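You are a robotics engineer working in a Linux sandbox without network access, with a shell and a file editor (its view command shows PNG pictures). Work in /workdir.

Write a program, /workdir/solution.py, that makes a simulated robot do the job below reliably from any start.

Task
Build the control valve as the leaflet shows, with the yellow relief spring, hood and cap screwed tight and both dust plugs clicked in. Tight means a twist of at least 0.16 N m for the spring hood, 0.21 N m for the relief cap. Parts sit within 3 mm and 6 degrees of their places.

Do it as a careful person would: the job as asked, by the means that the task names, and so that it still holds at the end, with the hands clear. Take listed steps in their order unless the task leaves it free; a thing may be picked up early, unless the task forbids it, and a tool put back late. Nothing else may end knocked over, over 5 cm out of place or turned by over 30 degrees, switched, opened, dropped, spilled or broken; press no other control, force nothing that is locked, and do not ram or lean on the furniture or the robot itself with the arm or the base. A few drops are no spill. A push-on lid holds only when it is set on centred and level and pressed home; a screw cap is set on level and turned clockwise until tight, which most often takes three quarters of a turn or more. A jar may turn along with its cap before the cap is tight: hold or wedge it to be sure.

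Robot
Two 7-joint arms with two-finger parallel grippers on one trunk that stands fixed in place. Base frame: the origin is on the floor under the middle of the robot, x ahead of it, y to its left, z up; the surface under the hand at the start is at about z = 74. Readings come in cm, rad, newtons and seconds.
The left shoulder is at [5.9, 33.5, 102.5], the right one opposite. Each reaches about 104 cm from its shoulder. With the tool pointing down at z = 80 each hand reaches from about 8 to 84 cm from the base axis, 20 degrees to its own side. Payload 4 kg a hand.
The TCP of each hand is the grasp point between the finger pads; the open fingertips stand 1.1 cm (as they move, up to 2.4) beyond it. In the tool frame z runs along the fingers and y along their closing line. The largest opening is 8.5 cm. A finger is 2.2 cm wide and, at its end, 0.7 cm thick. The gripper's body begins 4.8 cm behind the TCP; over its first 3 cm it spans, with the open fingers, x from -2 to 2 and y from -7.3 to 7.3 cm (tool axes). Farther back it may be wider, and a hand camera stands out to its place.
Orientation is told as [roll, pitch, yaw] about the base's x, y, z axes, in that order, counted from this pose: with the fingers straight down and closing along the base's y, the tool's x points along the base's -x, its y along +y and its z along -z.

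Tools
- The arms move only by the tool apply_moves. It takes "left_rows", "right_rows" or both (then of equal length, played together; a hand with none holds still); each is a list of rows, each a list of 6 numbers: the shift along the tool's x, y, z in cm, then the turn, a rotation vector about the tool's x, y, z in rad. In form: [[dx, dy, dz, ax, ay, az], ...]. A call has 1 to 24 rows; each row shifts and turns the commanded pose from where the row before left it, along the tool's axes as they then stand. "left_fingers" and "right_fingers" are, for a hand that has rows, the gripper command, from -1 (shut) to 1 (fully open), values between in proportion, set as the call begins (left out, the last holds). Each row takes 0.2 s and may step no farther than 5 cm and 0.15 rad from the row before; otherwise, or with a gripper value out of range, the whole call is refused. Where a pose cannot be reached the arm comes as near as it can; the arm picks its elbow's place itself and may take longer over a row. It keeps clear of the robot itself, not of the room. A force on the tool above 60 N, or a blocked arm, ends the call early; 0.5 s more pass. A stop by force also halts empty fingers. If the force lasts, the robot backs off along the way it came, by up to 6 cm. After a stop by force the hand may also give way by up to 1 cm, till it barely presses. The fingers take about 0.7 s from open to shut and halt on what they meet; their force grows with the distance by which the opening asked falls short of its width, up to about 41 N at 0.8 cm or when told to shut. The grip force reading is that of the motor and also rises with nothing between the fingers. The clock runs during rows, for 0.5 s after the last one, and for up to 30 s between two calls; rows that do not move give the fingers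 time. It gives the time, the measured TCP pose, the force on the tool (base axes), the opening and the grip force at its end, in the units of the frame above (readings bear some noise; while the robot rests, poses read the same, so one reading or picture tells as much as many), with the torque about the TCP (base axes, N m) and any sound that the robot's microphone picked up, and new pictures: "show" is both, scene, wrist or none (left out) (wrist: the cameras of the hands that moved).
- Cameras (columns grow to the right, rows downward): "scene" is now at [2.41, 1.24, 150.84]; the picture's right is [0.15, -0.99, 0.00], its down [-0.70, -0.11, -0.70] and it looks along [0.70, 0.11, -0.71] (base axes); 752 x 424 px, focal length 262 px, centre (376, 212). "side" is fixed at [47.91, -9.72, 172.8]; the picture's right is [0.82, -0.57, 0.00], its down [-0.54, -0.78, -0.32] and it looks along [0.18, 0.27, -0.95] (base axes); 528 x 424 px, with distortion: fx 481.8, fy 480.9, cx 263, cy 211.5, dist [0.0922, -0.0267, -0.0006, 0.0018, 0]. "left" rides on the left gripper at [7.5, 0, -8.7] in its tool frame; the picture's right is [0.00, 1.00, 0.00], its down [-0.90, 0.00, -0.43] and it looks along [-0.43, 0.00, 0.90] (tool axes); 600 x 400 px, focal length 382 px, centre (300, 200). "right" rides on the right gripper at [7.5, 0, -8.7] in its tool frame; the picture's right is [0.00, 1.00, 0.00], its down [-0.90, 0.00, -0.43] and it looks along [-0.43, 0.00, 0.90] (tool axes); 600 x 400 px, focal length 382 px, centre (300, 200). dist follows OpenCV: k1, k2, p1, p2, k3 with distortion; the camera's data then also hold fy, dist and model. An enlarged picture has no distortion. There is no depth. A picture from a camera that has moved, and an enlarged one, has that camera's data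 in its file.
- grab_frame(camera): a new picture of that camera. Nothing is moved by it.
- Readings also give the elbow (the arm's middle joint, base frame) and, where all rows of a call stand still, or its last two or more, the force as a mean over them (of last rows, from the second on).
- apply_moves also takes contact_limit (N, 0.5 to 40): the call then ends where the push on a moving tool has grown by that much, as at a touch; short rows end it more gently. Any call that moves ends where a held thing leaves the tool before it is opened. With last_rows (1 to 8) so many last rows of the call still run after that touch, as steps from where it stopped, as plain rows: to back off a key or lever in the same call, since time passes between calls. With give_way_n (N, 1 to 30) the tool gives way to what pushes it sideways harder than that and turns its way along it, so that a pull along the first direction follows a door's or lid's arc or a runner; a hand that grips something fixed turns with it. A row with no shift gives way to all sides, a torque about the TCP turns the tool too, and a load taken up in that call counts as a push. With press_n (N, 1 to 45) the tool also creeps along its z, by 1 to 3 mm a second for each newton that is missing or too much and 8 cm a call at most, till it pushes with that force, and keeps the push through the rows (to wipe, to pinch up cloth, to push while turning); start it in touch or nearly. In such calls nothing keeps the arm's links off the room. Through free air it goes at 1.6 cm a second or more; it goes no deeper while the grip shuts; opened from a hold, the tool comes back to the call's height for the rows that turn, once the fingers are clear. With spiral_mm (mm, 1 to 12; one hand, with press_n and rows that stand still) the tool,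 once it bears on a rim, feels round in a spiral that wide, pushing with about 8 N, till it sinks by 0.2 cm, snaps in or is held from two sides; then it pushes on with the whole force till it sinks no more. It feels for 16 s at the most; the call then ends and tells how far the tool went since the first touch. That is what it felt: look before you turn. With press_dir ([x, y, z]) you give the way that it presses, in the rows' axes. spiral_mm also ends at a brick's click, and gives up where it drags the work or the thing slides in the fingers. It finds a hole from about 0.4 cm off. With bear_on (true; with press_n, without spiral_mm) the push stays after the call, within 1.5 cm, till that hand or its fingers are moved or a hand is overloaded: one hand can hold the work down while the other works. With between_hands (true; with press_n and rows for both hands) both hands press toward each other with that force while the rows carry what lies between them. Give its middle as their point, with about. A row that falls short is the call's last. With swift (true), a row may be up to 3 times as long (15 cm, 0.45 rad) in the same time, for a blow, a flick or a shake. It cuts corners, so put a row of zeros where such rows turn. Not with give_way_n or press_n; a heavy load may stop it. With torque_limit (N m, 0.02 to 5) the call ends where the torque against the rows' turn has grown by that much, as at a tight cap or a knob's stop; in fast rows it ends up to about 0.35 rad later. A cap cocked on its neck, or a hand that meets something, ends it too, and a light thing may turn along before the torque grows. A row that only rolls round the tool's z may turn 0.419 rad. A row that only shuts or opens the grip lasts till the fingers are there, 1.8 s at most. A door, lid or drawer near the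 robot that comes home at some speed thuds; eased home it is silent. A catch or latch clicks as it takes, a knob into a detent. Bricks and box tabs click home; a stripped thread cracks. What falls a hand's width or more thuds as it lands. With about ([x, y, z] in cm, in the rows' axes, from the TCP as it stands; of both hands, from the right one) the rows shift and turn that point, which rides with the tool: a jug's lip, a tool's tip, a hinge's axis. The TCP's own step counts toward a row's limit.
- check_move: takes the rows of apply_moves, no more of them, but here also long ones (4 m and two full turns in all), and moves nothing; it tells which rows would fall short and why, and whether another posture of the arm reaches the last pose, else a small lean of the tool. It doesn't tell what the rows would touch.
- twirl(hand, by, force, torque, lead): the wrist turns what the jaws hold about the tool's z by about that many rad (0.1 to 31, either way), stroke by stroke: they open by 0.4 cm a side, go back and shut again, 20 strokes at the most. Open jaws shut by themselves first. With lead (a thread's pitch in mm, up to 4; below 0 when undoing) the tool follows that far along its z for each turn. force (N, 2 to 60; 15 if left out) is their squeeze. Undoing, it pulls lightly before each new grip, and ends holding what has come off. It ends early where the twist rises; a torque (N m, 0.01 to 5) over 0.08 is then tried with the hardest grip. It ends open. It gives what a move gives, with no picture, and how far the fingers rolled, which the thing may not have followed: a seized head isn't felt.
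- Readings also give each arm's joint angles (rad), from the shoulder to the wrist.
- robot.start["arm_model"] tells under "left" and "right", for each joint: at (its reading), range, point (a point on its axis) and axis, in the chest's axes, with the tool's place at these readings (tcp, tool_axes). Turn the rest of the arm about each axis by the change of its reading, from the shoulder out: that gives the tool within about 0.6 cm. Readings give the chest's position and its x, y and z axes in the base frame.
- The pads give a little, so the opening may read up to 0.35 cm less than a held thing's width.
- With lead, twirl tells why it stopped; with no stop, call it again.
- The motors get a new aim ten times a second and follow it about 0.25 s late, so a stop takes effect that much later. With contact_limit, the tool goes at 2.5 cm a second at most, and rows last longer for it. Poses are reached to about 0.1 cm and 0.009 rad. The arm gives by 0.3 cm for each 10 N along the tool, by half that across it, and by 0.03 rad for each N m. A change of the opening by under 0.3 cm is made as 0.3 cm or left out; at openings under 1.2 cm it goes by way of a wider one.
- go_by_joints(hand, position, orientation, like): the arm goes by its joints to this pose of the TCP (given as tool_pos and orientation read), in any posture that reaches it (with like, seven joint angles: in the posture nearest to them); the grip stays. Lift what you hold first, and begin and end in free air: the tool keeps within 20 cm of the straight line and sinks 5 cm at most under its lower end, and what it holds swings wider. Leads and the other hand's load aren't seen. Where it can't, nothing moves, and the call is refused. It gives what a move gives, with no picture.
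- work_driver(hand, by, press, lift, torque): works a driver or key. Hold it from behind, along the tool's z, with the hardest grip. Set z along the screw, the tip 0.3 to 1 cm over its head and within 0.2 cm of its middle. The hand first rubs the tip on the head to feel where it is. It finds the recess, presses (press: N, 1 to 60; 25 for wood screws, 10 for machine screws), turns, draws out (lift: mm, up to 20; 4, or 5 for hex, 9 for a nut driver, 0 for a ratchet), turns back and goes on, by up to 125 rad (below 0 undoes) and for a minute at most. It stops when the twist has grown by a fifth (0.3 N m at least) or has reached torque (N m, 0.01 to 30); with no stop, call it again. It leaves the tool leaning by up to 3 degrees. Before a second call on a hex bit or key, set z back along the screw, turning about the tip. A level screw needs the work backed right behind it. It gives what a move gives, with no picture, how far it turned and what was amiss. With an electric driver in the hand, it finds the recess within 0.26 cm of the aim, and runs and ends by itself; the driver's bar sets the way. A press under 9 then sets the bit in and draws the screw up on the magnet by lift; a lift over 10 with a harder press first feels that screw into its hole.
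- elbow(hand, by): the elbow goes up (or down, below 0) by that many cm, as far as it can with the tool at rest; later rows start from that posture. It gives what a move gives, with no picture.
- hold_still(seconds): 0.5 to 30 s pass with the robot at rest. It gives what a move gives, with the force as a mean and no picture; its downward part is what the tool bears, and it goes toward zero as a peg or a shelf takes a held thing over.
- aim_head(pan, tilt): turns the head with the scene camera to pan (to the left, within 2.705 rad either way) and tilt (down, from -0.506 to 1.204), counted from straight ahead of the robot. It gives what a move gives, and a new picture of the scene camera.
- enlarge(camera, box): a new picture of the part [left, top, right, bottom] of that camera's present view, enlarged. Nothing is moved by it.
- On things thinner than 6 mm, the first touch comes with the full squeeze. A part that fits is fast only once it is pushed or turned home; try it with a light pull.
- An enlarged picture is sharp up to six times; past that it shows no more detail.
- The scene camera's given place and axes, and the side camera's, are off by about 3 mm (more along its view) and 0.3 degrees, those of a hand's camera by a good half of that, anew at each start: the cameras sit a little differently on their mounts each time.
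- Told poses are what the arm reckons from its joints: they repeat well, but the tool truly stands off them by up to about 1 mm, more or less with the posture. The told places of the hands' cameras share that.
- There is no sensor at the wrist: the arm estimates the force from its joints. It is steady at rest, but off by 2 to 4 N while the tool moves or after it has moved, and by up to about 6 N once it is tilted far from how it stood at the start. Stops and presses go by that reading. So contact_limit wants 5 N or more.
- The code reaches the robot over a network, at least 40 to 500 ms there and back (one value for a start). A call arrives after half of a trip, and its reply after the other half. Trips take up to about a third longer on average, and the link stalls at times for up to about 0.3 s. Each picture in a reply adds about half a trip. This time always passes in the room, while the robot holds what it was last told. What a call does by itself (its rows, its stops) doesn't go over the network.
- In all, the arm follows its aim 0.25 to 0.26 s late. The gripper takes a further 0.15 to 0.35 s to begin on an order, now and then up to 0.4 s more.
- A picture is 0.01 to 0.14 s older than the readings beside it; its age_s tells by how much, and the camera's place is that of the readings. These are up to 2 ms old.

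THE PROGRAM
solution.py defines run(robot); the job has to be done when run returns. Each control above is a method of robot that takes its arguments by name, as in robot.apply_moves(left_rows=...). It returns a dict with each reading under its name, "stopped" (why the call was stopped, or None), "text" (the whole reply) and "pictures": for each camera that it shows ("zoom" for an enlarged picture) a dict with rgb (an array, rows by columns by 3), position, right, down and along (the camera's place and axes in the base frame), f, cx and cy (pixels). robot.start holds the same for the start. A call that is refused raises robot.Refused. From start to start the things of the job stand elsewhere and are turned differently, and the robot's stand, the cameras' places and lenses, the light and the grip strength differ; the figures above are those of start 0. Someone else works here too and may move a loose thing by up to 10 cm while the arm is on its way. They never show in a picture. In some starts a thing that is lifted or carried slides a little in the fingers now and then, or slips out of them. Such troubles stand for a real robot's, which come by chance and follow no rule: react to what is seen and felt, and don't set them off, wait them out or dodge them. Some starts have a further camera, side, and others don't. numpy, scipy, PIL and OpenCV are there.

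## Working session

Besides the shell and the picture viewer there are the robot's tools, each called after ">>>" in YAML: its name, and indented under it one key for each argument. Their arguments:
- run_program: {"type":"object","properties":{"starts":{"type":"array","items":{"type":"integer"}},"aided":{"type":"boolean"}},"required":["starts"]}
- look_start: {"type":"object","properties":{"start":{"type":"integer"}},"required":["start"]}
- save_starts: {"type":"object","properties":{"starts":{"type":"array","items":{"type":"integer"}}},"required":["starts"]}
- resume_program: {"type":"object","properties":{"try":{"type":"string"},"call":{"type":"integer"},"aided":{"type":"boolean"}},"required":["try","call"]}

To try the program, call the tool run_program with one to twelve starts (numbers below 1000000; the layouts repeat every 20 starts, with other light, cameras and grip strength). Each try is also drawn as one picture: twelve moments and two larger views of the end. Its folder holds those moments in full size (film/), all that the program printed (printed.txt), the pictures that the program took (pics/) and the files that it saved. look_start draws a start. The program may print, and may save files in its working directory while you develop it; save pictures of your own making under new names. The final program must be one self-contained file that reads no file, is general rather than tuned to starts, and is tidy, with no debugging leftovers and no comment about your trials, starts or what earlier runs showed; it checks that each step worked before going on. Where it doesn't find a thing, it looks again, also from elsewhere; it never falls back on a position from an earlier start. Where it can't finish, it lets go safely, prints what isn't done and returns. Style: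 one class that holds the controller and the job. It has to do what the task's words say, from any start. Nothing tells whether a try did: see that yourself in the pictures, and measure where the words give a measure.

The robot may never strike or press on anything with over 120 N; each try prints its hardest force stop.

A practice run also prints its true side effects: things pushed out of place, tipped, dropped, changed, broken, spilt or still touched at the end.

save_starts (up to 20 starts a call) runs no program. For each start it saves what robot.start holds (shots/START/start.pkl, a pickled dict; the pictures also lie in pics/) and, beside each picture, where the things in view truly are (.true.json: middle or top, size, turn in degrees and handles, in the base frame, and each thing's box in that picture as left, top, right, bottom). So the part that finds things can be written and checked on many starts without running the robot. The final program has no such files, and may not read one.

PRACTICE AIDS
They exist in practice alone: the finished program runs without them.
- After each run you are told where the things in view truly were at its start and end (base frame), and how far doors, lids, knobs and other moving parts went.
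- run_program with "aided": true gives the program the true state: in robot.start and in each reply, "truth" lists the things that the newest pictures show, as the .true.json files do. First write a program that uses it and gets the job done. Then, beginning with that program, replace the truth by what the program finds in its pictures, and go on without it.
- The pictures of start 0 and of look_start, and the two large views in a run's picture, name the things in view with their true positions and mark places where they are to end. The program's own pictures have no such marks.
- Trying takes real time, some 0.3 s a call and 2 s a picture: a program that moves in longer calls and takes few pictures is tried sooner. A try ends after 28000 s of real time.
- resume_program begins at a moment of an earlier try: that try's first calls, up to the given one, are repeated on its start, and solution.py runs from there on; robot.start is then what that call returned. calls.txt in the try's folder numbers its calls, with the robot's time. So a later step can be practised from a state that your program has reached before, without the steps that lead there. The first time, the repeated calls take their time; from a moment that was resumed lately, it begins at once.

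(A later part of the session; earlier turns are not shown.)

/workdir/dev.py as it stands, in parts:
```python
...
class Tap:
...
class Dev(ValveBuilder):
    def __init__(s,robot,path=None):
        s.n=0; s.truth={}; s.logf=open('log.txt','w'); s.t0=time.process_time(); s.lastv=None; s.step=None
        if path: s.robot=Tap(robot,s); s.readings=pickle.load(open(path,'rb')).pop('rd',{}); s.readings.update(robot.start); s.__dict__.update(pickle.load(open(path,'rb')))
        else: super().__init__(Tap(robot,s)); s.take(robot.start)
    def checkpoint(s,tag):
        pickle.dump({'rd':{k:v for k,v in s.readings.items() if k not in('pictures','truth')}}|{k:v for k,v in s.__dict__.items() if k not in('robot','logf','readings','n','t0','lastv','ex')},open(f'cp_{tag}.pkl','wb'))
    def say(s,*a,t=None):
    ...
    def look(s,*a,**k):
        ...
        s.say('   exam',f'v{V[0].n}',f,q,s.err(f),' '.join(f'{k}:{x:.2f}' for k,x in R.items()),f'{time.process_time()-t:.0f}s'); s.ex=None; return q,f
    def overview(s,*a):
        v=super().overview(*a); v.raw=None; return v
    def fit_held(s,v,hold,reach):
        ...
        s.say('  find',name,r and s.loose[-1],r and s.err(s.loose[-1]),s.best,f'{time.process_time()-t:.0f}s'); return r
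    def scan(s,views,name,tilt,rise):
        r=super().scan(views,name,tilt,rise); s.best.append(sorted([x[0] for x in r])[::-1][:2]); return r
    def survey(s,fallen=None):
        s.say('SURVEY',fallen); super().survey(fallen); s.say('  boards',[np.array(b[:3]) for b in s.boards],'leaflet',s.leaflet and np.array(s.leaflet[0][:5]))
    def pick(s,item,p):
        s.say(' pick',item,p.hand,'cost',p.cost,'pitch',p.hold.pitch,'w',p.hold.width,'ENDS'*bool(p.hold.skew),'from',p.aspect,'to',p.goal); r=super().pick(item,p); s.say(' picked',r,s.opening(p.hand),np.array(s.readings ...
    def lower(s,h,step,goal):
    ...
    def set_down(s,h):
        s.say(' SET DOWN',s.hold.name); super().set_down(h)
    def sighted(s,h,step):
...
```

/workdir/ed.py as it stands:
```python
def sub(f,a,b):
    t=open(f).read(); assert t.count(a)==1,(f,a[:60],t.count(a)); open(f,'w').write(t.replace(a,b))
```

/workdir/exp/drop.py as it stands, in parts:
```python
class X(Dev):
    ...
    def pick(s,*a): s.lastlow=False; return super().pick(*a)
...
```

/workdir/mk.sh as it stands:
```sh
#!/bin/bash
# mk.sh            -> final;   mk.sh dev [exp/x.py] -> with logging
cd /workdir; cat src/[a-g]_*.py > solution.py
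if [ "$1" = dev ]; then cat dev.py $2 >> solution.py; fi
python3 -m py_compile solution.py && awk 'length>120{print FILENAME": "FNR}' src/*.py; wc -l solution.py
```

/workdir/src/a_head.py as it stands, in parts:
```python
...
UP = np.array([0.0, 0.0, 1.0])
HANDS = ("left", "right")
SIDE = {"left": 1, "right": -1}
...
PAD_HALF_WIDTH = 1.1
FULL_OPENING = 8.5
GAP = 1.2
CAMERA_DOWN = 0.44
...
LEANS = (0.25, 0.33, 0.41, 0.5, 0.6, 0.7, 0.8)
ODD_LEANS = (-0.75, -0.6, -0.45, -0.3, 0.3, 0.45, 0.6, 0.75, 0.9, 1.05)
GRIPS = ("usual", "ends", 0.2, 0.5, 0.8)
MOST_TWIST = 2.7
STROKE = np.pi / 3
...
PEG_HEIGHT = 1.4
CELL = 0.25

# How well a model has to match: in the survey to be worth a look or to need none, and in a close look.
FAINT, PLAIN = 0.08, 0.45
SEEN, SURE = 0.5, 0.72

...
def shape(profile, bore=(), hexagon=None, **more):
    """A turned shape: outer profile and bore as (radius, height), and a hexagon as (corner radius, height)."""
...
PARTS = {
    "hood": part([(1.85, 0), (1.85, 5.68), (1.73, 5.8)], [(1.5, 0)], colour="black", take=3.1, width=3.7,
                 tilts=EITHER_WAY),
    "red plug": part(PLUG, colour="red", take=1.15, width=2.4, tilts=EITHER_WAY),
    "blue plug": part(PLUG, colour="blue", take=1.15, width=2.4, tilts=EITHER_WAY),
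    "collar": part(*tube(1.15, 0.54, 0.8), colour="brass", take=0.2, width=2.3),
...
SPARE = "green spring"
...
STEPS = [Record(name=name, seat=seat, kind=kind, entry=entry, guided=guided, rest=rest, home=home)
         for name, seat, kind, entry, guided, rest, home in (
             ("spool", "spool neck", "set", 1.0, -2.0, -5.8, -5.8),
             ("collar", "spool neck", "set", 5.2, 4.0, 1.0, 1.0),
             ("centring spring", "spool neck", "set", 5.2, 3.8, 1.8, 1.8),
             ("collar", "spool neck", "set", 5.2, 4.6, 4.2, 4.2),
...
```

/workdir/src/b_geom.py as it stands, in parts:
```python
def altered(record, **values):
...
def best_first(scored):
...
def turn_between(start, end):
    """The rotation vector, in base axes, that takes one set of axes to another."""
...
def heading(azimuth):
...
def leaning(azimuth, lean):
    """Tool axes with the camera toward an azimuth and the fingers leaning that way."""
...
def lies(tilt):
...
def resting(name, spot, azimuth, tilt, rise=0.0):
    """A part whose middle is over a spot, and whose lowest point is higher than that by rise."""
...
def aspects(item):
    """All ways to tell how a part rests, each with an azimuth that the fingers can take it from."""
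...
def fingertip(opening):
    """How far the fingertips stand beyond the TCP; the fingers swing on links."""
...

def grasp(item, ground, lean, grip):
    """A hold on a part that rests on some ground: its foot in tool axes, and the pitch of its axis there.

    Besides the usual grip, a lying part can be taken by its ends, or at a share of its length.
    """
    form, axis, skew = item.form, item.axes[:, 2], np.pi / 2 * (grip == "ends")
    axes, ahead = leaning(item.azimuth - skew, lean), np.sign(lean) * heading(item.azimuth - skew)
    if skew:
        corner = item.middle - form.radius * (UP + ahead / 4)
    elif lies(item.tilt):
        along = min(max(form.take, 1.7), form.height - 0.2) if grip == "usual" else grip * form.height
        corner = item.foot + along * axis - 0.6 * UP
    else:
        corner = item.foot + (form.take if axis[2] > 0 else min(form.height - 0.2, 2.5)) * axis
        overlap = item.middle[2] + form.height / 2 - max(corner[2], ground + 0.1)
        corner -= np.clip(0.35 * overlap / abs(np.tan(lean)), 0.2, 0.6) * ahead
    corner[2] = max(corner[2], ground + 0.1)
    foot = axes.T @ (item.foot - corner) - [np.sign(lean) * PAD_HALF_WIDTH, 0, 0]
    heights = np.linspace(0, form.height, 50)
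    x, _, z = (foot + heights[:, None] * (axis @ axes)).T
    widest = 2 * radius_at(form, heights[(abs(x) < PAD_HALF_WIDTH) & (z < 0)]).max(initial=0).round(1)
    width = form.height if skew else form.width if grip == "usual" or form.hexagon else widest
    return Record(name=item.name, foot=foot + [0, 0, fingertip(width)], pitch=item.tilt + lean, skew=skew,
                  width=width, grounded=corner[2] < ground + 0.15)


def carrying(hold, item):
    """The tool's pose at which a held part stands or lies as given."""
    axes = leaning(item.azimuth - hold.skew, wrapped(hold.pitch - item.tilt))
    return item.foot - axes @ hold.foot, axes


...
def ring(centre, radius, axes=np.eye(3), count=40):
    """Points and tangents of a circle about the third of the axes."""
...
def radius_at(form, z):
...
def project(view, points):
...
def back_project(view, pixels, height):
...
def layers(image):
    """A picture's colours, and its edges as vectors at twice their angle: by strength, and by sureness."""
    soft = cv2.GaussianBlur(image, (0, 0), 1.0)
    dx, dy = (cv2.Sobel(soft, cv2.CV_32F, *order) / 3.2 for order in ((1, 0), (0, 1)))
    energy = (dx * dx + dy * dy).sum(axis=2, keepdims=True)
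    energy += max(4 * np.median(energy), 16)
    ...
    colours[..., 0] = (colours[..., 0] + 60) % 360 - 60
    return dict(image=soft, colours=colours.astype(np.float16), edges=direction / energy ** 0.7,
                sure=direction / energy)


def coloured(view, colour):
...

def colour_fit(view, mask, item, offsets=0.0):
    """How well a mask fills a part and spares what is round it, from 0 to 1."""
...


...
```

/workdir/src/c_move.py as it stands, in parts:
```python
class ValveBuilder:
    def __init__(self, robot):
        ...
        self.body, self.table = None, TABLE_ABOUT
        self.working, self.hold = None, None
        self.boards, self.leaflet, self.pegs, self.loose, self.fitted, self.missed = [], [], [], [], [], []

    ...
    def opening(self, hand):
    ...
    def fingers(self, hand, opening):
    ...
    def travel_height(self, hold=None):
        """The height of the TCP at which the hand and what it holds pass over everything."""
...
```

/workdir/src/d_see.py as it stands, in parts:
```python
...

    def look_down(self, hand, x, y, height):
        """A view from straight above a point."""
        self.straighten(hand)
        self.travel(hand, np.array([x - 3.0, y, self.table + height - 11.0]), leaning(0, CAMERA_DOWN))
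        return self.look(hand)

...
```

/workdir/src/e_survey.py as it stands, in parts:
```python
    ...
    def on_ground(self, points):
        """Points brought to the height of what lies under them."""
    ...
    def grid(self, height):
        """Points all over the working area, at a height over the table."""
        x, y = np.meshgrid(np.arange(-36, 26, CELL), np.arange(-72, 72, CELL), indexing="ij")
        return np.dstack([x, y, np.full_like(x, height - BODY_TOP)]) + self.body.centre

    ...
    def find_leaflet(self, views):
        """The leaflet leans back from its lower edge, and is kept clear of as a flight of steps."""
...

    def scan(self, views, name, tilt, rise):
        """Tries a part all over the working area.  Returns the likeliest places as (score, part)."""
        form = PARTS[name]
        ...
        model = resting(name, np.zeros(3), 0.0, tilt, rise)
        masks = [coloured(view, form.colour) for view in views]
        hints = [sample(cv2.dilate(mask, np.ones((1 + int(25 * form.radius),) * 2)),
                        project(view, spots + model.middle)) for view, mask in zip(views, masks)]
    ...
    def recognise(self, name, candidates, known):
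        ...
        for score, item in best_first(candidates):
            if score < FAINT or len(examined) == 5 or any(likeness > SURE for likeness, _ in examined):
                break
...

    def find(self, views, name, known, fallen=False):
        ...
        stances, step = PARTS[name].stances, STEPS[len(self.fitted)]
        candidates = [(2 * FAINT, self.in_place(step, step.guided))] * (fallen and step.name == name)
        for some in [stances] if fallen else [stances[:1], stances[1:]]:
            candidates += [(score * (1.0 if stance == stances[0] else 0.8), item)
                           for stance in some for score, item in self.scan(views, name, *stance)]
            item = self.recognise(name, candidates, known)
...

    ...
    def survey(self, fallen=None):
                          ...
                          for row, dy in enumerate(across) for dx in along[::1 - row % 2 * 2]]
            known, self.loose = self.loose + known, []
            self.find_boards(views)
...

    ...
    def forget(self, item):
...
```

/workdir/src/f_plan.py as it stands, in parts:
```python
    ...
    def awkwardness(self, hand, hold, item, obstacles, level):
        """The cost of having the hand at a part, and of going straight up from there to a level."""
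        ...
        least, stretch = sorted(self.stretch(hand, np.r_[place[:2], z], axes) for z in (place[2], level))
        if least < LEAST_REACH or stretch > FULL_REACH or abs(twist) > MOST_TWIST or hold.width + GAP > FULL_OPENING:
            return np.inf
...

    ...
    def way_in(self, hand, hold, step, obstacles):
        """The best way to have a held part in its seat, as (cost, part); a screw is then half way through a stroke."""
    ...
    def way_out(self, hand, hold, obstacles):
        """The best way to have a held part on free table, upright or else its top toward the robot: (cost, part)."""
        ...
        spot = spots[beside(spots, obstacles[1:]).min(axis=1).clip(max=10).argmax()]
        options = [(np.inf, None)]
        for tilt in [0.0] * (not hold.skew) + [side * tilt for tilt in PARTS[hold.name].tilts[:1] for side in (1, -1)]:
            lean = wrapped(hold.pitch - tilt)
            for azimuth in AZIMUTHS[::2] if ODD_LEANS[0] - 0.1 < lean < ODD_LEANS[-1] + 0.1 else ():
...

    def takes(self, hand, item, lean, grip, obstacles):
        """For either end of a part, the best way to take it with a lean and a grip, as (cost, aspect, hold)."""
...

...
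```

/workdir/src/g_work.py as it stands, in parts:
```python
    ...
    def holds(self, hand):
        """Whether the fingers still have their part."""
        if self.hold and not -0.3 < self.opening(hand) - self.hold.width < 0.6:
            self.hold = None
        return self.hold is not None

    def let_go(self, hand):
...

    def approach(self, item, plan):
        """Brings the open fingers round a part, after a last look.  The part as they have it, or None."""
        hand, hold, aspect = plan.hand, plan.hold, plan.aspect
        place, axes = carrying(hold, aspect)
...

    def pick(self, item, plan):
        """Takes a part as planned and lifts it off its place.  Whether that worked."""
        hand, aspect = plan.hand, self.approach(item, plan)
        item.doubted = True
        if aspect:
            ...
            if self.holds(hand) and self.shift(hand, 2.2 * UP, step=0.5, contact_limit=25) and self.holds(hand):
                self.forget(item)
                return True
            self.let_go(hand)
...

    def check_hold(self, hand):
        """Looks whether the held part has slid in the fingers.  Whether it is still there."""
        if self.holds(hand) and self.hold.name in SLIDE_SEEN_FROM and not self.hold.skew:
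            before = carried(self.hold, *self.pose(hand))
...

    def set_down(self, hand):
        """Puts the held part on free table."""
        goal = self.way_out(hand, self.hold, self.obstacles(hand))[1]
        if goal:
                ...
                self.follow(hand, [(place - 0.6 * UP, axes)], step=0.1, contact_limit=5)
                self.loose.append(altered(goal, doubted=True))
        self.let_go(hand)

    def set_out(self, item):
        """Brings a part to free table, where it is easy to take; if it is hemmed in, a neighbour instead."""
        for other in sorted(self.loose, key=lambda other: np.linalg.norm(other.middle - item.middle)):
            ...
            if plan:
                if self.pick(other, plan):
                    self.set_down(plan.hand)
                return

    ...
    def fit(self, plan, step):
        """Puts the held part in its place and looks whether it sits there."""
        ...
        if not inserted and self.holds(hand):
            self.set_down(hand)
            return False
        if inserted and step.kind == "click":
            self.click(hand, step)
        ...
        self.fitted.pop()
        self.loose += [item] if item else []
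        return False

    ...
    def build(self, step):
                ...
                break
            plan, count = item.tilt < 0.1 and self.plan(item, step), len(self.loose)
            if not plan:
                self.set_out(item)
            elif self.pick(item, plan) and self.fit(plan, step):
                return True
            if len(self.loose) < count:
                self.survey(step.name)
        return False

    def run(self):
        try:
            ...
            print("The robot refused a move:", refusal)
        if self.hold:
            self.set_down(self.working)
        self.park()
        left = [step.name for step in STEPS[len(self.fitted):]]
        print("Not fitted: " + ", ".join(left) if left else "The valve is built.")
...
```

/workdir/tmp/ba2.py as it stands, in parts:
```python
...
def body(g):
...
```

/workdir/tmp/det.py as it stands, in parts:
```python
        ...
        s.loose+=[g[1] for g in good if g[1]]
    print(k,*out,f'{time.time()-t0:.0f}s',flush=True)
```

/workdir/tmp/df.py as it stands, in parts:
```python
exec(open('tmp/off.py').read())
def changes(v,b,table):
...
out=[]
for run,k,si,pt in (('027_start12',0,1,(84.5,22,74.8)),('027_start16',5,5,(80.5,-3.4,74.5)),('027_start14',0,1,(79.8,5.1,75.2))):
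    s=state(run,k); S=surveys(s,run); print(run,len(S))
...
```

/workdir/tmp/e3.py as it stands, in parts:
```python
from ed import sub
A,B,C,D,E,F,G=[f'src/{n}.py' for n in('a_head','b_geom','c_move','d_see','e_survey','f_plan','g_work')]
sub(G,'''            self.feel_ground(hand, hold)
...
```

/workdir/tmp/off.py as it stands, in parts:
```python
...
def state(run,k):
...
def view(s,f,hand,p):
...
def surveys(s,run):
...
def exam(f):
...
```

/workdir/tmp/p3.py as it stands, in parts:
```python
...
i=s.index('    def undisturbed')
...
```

View /workdir/tmp/m.png

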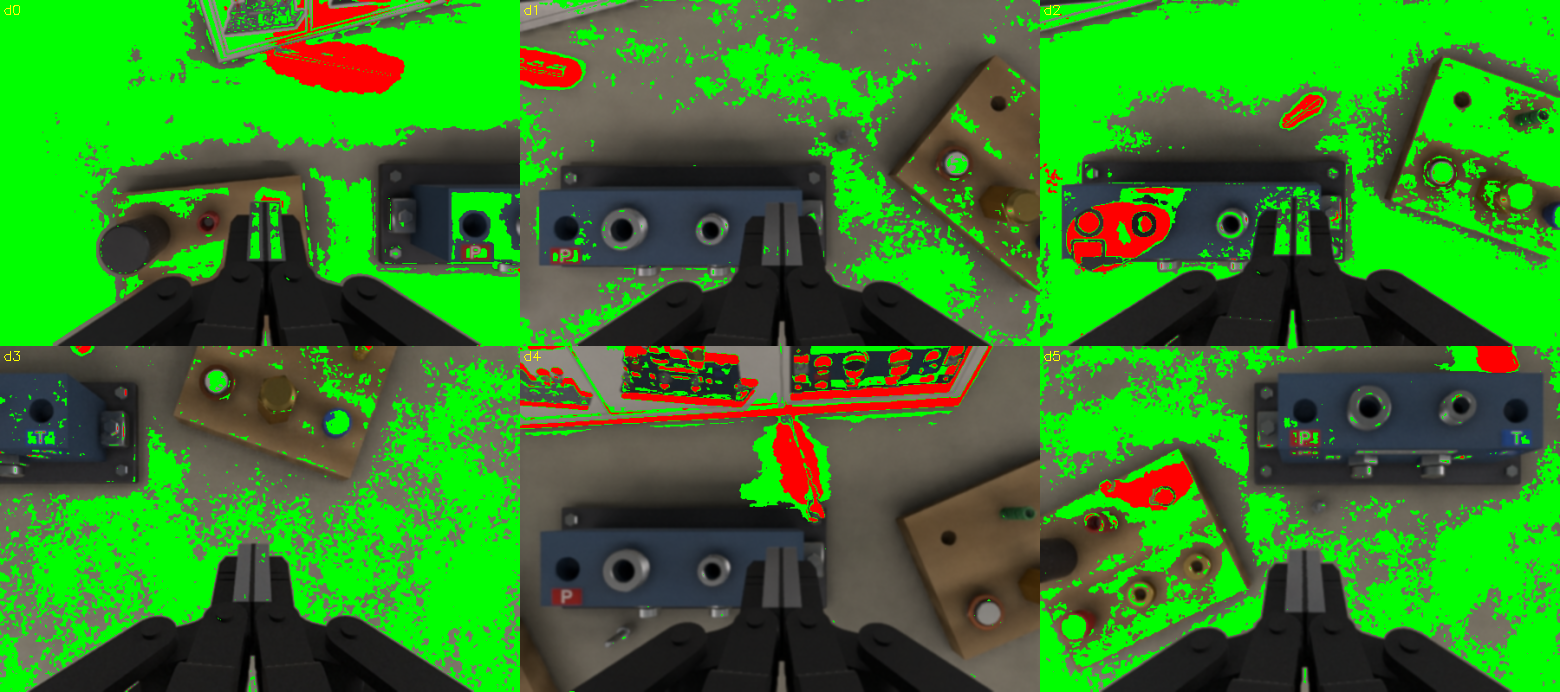

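```bash
cd /workdir && cat > tmp/e4.py <<'EOF'
from ed import sub
A,B,C,D,E,F,G=[f'src/{n}.py' for n in('a_head','b_geom','c_move','d_see','e_survey','f_plan','g_work')]
sub(A,'GRIPS = ("usual", "ends", 0.2, 0.5, 0.8)\n','SKEWS = np.radians(np.arange(-75, 91, 15))\n')
sub(A,'ODD_LEANS = (-0.75, -0.6, -0.45, -0.3, 0.3, 0.45, 0.6, 0.75, 0.9, 1.05)','ODD_LEANS = (-0.75, -0.6, -0.45, -0.3, -0.15, 0.15, 0.25, 0.35, 0.45, 0.6, 0.75, 0.9, 1.05)')
t=open(B).read()
a=t.index('def grasp(item'); b=t.index('def carrying(')
t=t[:a]+'''def hold_at(item, corner, lean, skew, width, ground):
    """A hold with the fingertips' lowest corner at a point: the part's foot in tool axes, and its pitch there."""
    corner = np.r_[corner[:2], max(corner[2], ground + 0.1)]
    foot = (item.foot - corner) @ leaning(item.azimuth - skew, lean)
    return Record(name=item.name, foot=foot + [-np.sign(lean) * PAD_HALF_WIDTH, 0, fingertip(width)], skew=skew,
                  pitch=item.tilt + lean, width=width, grounded=corner[2] < ground + 0.15, tilt=None)


def neat_holds(item, ground, lean):
    """The one hold that takes a part squarely, so that it can be stood up or fitted."""
    form, axis = item.form, item.axes[:, 2]
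    if lies(item.tilt):
        corner = item.foot + min(max(form.take, 1.7), form.height - 0.2) * axis - 0.6 * UP
    else:
        corner = item.foot + (form.take if axis[2] > 0 else min(form.height - 0.2, 2.5)) * axis
        overlap = item.middle[2] + form.height / 2 - max(corner[2], ground + 0.1)
        corner -= np.sign(lean) * np.clip(0.35 * overlap / abs(np.tan(lean)), 0.2, 0.6) * heading(item.azimuth)
    return [hold_at(item, corner, lean, 0.0, form.width, ground)]


def rough_holds(item, ground, lean):
    """Holds that take a part anywhere and askew.  They serve only to move it, at the tilt that it has."""
    form, holds = item.form, []
    skin = np.vstack([ring(item.foot + z * item.axes[:, 2], radius_at(form, z), item.axes, 12)[0]
                      for z in np.linspace(0, form.height, 25)])
    for share in (0.5,) if form.height < 3 else (0.25, 0.5, 0.75):
        for skew in SKEWS if lies(item.tilt) else SKEWS[3:7] if form.hexagon else (0.0,):
            axes = leaning(item.azimuth - skew, lean)
            corner = item.foot + share * form.height * item.axes[:, 2] - 0.6 * lies(item.tilt) * UP
            corner -= 0.35 * np.sign(lean) * heading(item.azimuth - skew)
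            x, y, z = ((skin - corner) @ axes).T
            between = (abs(x - np.sign(lean) * PAD_HALF_WIDTH) < PAD_HALF_WIDTH + 0.3) & (z < 0.3)
            width = np.ceil(10 * abs(y[between]).max(initial=0.3)) / 5
            if width + GAP < FULL_OPENING:
                holds.append(altered(hold_at(item, corner, lean, skew, width, ground), tilt=item.tilt))
    return holds


'''+t[b:]
open(B,'w').write(t)
sub(B,'''def colour_fit(''','''def changes(view, earlier, height):
    """Where a view differs from an earlier one that was taken from about the same place over a surface."""
    corners = np.float32([[0, 0], [1, 0], [1, 1], [0, 1]] * view.size)
    warp = cv2.getPerspectiveTransform(corners, np.float32(project(view, back_project(earlier, corners, height))))
    new = view.image + 20.0
    old = cv2.warpPerspective(earlier.image, warp, new.shape[1::-1], borderMode=cv2.BORDER_REPLICATE) + 20.0
    old *= np.median(new / old, axis=(0, 1))
    near = np.ones((5, 5))
    differs = ((new > 1.12 * cv2.dilate(old, near)) | (new < 0.88 * cv2.erode(old, near))).any(axis=2)
    return cv2.dilate(differs.astype(np.uint8), near)


def colour_fit(''')
sub(B,"return dict(image=soft, colours=","return dict(image=soft.clip(0, 255).astype(np.uint8), colours=")
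sub(F," or hold.width + GAP > FULL_OPENING:",":")
sub(F,'''        options = [(np.inf, None)]
        for tilt in [0.0] * (not hold.skew) + [side * tilt for tilt in PARTS[hold.name].tilts[:1] for side in (1, -1)]:
''','''        tilts = [0.0] + [side * tilt for tilt in PARTS[hold.name].tilts[:1] for side in (1, -1)]
        options = [(np.inf, None)]
        for tilt in tilts if hold.tilt is None else [hold.tilt]:
''')
t=open(F).read()
a=t.index('    def takes(')
t=t[:a]+'''    def takes(self, hand, item, lean, holds, obstacles):
        """For either end of a part, the best of some holds with a lean, as (cost, aspect, hold)."""
        ground, best = self.on_ground(item.middle[None])[0, 2], {}
        for aspect in aspects(item):
            for hold in holds(aspect, ground, lean):
                place, axes = carrying(hold, aspect)
                cost = self.awkwardness(hand, hold, aspect, obstacles, self.travel_height(hold))
                cost += 30 * sum(np.linalg.norm(place - tried) < 1.5 and np.linalg.norm(turn_between(axes, way)) < 0.3
                                 for tried, way in self.missed) + 3 * abs(np.sin(2 * hold.skew))
                if cost < best.get(round(aspect.tilt, 1), (np.inf,))[0]:
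                    best[round(aspect.tilt, 1)] = cost, aspect, hold
        return best.values()

    def plan(self, item, step=None):
        """The best way to take a part and bring it to its step's seat, or without a step to free table."""
        best = Record(cost=np.inf)
        for holds, penalty in [(neat_holds, 0)] if step else [(neat_holds, 0), (rough_holds, 20)]:
            for hand in HANDS if best.cost > penalty else ():
                obstacles = self.obstacles(hand, item)
                for lean in LEANS if step else ODD_LEANS:
                    for cost, aspect, hold in self.takes(hand, item, lean, holds, obstacles):
                        more, goal = (self.way_in(hand, hold, step, obstacles) if step
                                      else self.way_out(hand, hold, obstacles))
                        cost += more + penalty + (0 if step else 3 * (lean - 0.3) ** 2)
                        if cost < best.cost:
                            best = Record(cost=cost, hand=hand, item=item, hold=hold, aspect=aspect, goal=goal)
        return best if best.cost < np.inf else None
'''
open(F,'w').write(t)
sub(E,"def scan(self, views, name, tilt, rise):\n        \"\"\"Tries a part all over the working area.  Returns the likeliest places as (score, part).\"\"\"","def scan(self, views, masks, name, tilt, rise):\n        \"\"\"Tries a part wherever the views' masks show its colour.  Returns the likeliest places as (score, part).\"\"\"")
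sub(E,"        masks = [coloured(view, form.colour) for view in views]\n        hints","        hints")
sub(E,'''        candidates = [(2 * FAINT''','''        masks = [coloured(view, PARTS[name].colour) * (view.changes if fallen else 1) for view in views]
        candidates = [(2 * FAINT''')
sub(E,"self.scan(views, name, *stance)","self.scan(views, masks, name, *stance)")
EOF
PYTHONPATH=. python3 tmp/e4.py
cat > tmp/df2.py <<'EOF'
exec(open('tmp/off.py').read())
for run,k,si,name,pt in (('027_start12',0,1,'spool',(85.4,22.1,74.8)),('027_start16',5,5,'poppet',(80.5,-3.4,74.5)),('027_start14',0,1,'spool',(79.8,5.1,75.2)),('027_start13',0,1,'spool',(95.1,15.5,74.8)),('027_start18',0,1,'spool',None),('027_start15',0,1,'spool',None),('027_start19',0,1,'spool',None),('027_start17',0,1,'spool',None)):
    s=state(run,k); S=surveys(s,run); s.loose=[i for i in s.loose if i.name!=name]
    if pt is None: pt=[float(x) for x in re.search(r'DROP spool \S+ \(\(\((\S+) (\S+) (\S+)\)',open(f'runs/{run}/log.txt').read()).groups()]
    A=[view(s,*x) for x in S[0]]; B=[view(s,*x) for x in S[si]]; t0=time.time()
    for v in B:
        v.changes=changes(v,min([a for a in A if a.hand==v.hand],key=lambda a:np.linalg.norm(a.eye-v.eye)),s.table); v.sure=cv2.GaussianBlur(v.sure,(0,0),1.2)
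    s.find_leaflet(B)
    M=[coloured(v,PARTS[name].colour)*v.changes for v in B]
    F=best_first((q*(1 if st==PARTS[name].stances[0] else .8),i) for st in PARTS[name].stances for q,i in s.scan(B,M,name,*st))
    print(run,pt,f'{time.time()-t0:.0f}s',' '.join(f'{q:.2f}/{np.linalg.norm(i.middle-pt):.1f}/{np.degrees(i.tilt):.0f}' for q,i in F[:7]),flush=True)
EOF
python3 tmp/df2.py
```

```text
027_start12 (85.4, 22.1, 74.8) 16s 0.11/0.5/90 0.11/4.0/90 0.10/5.2/90 0.10/8.3/0 0.09/6.0/90 0.09/6.2/90 0.09/4.2/90
027_start16 (80.5, -3.4, 74.5) 5s 0.23/0.3/96 0.16/37.9/0 0.13/1.4/96 0.13/0.9/96 0.09/2.2/0 0.09/2.7/0 0.07/37.5/0
027_start14 (79.8, 5.1, 75.2) 40s 0.13/12.0/90 0.12/26.2/0 0.11/10.1/90 0.09/0.5/90 0.09/7.9/90 0.09/5.9/90 0.09/14.8/90
027_start13 (95.1, 15.5, 74.8) 9s 0.05/31.4/90 0.05/31.2/0 0.04/28.3/90 0.04/42.4/0 0.04/29.7/90 0.03/32.5/0 0.03/30.3/90
027_start18 [57.6, 0.6, 74.8] 19s 0.22/7.2/0 0.16/0.2/90 0.11/4.3/90 0.10/5.7/0 0.09/2.7/90 0.08/2.6/90 0.08/0.9/90
027_start15 [60.7, 31.1, 74.8] 19s 0.18/0.1/90 0.12/4.3/90 0.10/5.5/0 0.09/1.9/90 0.06/5.8/0 0.06/4.9/90 0.06/5.9/90
027_start19 [71.2, 13.3, 87.9] 21s 0.18/17.9/90 0.16/19.8/0 0.15/18.7/0 0.13/17.5/90 0.10/14.4/90 0.09/17.7/90 0.09/17.4/90
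027_start17 [82.5, 24.9, 74.8] 23s 0.21/0.1/90 0.15/5.6/0 0.13/6.3/0 0.11/1.9/90 0.10/8.1/90 0.10/2.4/90 0.10/3.4/0
```

```bash
cd /workdir && cat > tmp/e5.py <<'EOF'
from ed import sub
A,B,C,D,E,F,G=[f'src/{n}.py' for n in('a_head','b_geom','c_move','d_see','e_survey','f_plan','g_work')]
sub(A,'FAINT, PLAIN = 0.08, 0.45','FAINT, PLAIN = 0.05, 0.45')
sub(A,'''CELL = 0.25
''','''CELL = 0.25

# From where a survey looks: rounds of places beside the body's middle, places ahead of it, and a height.
ROUNDS = (((8, 24, 40), (-20, -8, 4, 10), 32), ((0, 17, 34, 51), (-24, -13, -2), 36))
''')
sub(D,'''    def look_down(self, hand, x, y, height):
        """A view from straight above a point."""''','''    def look_down(self, hand, x, y, height, slant=0.0):
        """A view from above a point, straight down or slanting away from the robot."""''')
sub(D,"leaning(0, CAMERA_DOWN))\n        return self.look(hand)","leaning(0, CAMERA_DOWN + slant))\n        return self.look(hand)")
t=open(E).read()
a=t.index('    def overview('); b=t.index('            known, self.loose = ')
t=t[:a]+'''    def overview(self, hand, ahead, aside, height):
        """A view from above, cut down to what a survey needs, and with what has changed since the first survey."""
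        x, y, _ = self.body.centre
        view = self.look_down(hand, x + ahead, y + SIDE[hand] * aside, height, 0.25 * (ahead > 5))
        first = self.first_views.get((hand, ahead, aside))
        return altered(view, edges=None, sure=cv2.GaussianBlur(view.sure, (0, 0), 1.2),
                       changes=changes(view, first, self.table) if first else 1)

    def survey(self, fallen=None):
        """Finds the boards, the leaflet and all loose parts, of which one may have fallen."""
        wanted = sorted([step.name for step in STEPS[len(self.fitted):]] + [SPARE], key=list(PARTS).index)
        if fallen:
            wanted.remove(fallen)
        views, known = [], []
        for asides, aheads, height in ROUNDS:
            for hand in sorted(HANDS, key=lambda other: other != self.working):
                self.fingers(hand, 0)
                for row, aside in enumerate(asides):
                    for ahead in aheads[::-1] if row % 2 else aheads:
                        views.append(self.overview(hand, ahead, aside, height))
                        if not fallen:
                            self.first_views[hand, ahead, aside] = altered(views[-1], colours=None, sure=None)
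'''+t[b:]
open(E,'w').write(t)
sub(E,"len(examined) == 5","len(examined) == 6")
sub(E,"[(2 * FAINT, self.in_place","[(3 * FAINT, self.in_place")
sub(E,"np.arange(-36, 26, CELL)","np.arange(-36, 30, CELL)")
sub(C,"        self.working, self.hold = None, None\n","        self.working, self.hold, self.first_views = None, None, {}\n")
sub(G,'''        if self.hold and not -0.3 < self.opening(hand) - self.hold.width < 0.6:
            self.hold = None
''','''        if self.hold:
            least = self.hold.width - 0.3 if self.hold.tilt is None else 0.3
            self.hold = self.hold if least < self.opening(hand) < self.hold.width + 0.6 else None
''')
sub(G,"and not self.hold.skew:","and self.hold.tilt is None:")
sub(G,'''        """Puts the held part on free table."""
        goal =''','''        """Puts the held part on free table.  Whether it got there."""
        goal =''')
sub(G,'''                self.loose.append(altered(goal, doubted=True))
        self.let_go(hand)
''','''                self.loose.append(altered(goal, doubted=True))
        arrived = bool(goal and self.hold)
        self.let_go(hand)
        return arrived
''')
sub(G,'''                if self.pick(other, plan):
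                    self.set_down(plan.hand)
''','''                if self.pick(plan) and not self.set_down(plan.hand):
                    self.loose.append(other)
''')
sub(G,'''    def approach(self, item, plan):''','''    def approach(self, plan):''')
sub(G,"hand, hold, aspect = plan.hand, plan.hold, plan.aspect","hand, item, hold, aspect = plan.hand, plan.item, plan.hold, plan.aspect")
sub(G,"def pick(self, item, plan):","def pick(self, plan):")
sub(G,'''        hand, aspect = plan.hand, self.approach(item, plan)
        item.doubted = True''','''        hand, aspect = plan.hand, self.approach(plan)
        plan.item.doubted = True''')
sub(G,"self.forget(item)\n                return True","self.forget(plan.item)\n                return True")
sub(G,'''            self.set_down(hand)
            return False
''','''            self.loose += [] if self.set_down(hand) else [plan.item]
            return False
''')
sub(G,"        self.loose += [item] if item else []\n","        self.loose.append(item or plan.item)\n")
sub(G,'''            plan, count = item.tilt < 0.1 and self.plan(item, step), len(self.loose)
            if not plan:
                self.set_out(item)
            elif self.pick(item, plan) and self.fit(plan, step):
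                return True
            if len(self.loose) < count:
                self.survey(step.name)
''','''            plan = item.tilt < 0.1 and self.plan(item, step)
            if not plan:
                self.set_out(item)
            elif self.pick(plan) and self.fit(plan, step):
                return True
''')
D='dev.py'
sub(D,"def scan(s,views,name,tilt,rise):\n        r=super().scan(views,name,tilt,rise)","def scan(s,*a):\n        r=super().scan(*a)")
sub(D,"def pick(s,item,p):\n        s.say(' pick',item,","def pick(s,p):\n        s.say(' pick',p.item,")
sub(D,"'ENDS'*bool(p.hold.skew),","f'ROUGH{np.degrees(p.hold.skew):.0f}'*(p.hold.tilt is not None),")
sub(D,"super().pick(item,p)","super().pick(p)")
sub(D,"s.hold.name); super().set_down(h)","s.hold.name); return super().set_down(h)")
sub(D,"'t0','lastv','ex')","'t0','lastv','ex','first_views')")
sub(D,"v=super().overview(*a); v.raw=None; return v","v=super().overview(*a); v.raw=None; s.lastv=None; return v")
sub(D,"if path: s.robot=Tap(robot,s);","if path: s.first_views={}; s.robot=Tap(robot,s);")
EOF
PYTHONPATH=. python3 tmp/e5.py; ./mk.sh dev exp/drop.py
cat > tmp/pl.py <<'EOF'
exec(open('tmp/off.py').read())
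def show(s,item):
    t=time.time(); s.missed=[]; p=s.plan(item)
    print(item.name,item.middle.round(1),round(np.degrees(item.azimuth)),round(np.degrees(item.tilt)),'->',p and (p.hand,round(p.cost,1),'lean',round(p.hold.pitch-p.aspect.tilt,2),'skew',round(np.degrees(p.hold.skew)),'w',p.hold.width,p.hold.tilt is not None,'az',round(np.degrees(p.aspect.azimuth-p.hold.skew))),f'{time.time()-t:.0f}s',flush=True)
if __name__=='__main__':
  for f in '027_start12/ex107 027_start15/ex451 027_start16/ex202 027_start17/ex255 027_start18/ex177'.split():
    s,V,d=exam(f'runs/{f}.pkl'); show(s,d['found'])
  s=state('027_start13',0); s.loose=[i for i in s.loose if i.name!='spool']; show(s,resting('spool',np.array([95.1,15.5,s.table]),np.radians(78),np.pi/2)); print(s.leaflet[:1])
  s=state('027_start14',0); s.loose=[i for i in s.loose if i.name!='spool']; show(s,resting('spool',np.array([79.8,5.1,s.table]),np.radians(-169),1.43))
  for f in sorted(glob.glob('runs/021_start*/log.txt')+glob.glob('runs/027_start*/log.txt')):
    m=re.search(r'leaflet \[(.*)\]',open(f).read())
    if m: x,y,a,_,w=map(float,m[1].split(',')); print(f[9:-8],round(x-10*np.cos(a)-w*abs(np.sin(a))-71),end='; ')
    else: print(f[9:-8],None,end='; ')
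EOF
python3 tmp/pl.py
```

```text
src/b_geom.py: 336
1619 solution.py
spool [85.5 22.1 74.9] 79 90 -> ('left', np.float64(88.6), 'lean', np.float64(0.6), 'skew', 60, 'w', np.float64(7.2), True, 'az', 19) 1s
cap [67.3  3.4 76.8] 43 0 -> ('right', np.float64(20.9), 'lean', np.float64(0.75), 'skew', 0, 'w', np.float64(3.0), True, 'az', 43) 2s
poppet [80.3 -3.5 74.3] 119 96 -> ('right', np.float64(84.7), 'lean', np.float64(0.35), 'skew', -75, 'w', np.float64(4.2), True, 'az', 14) 1s
yellow spring [79.8 18.6 74.5] 66 90 -> None 1s
centring spring [78.  12.8 74.9] 14 90 -> None 1s
spool [95.1 15.5 74.8] 78 90 -> ('left', np.float64(85.1), 'lean', np.float64(1.05), 'skew', -60, 'w', np.float64(5.2), True, 'az', -42) 1s
[[np.float64(99.66813576221466), np.float64(-18.34545797109604), np.float32(-0.21866897), 10, np.float32(4.6097717), 0.0, np.float64(75.95517759303796)]]
spool [79.8  5.1 75.5] -169 82 -> ('left', np.float64(73.7), 'lean', np.float64(0.45), 'skew', 15, 'w', np.float64(2.4), True, 'az', -4) 1s
start0 18; start1 None; start10 14; start11 8; start2 12; start3 17; start4 11; start5 19; start6 12; start7 None; start8 16; start9 13; start12 15; start13 18; start14 13; start15 16; start16 14; start17 13; start18 4; start19 17; 
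```

```bash
cd /workdir && ls && wc -l src/*.py dev.py && cat mk.sh
```

```text
__pycache__
core.py
core_old.py
dev.py
dev_old.py
devlib.py
ed.py
exp
mk.sh
mk2.sh
mont.py
pics
runs
seg.sh
shots
solution.py
src
start0
tmp
truth.py
vis.py
  126 src/a_head.py
  429 src/b_geom.py
  140 src/c_move.py
  188 src/d_see.py
  204 src/e_survey.py
   88 src/f_plan.py
  286 src/g_work.py
  116 dev.py
 1577 total
#!/bin/bash
# mk.sh            -> final;   mk.sh dev [exp/x.py] -> with logging
cd /workdir; cat src/[a-g]_*.py > solution.py
if [ "$1" = dev ]; then cat dev.py $2 >> solution.py; fi
python3 -m py_compile solution.py && awk 'length>120{print FILENAME": "FNR}' src/*.py; wc -l solution.py
```

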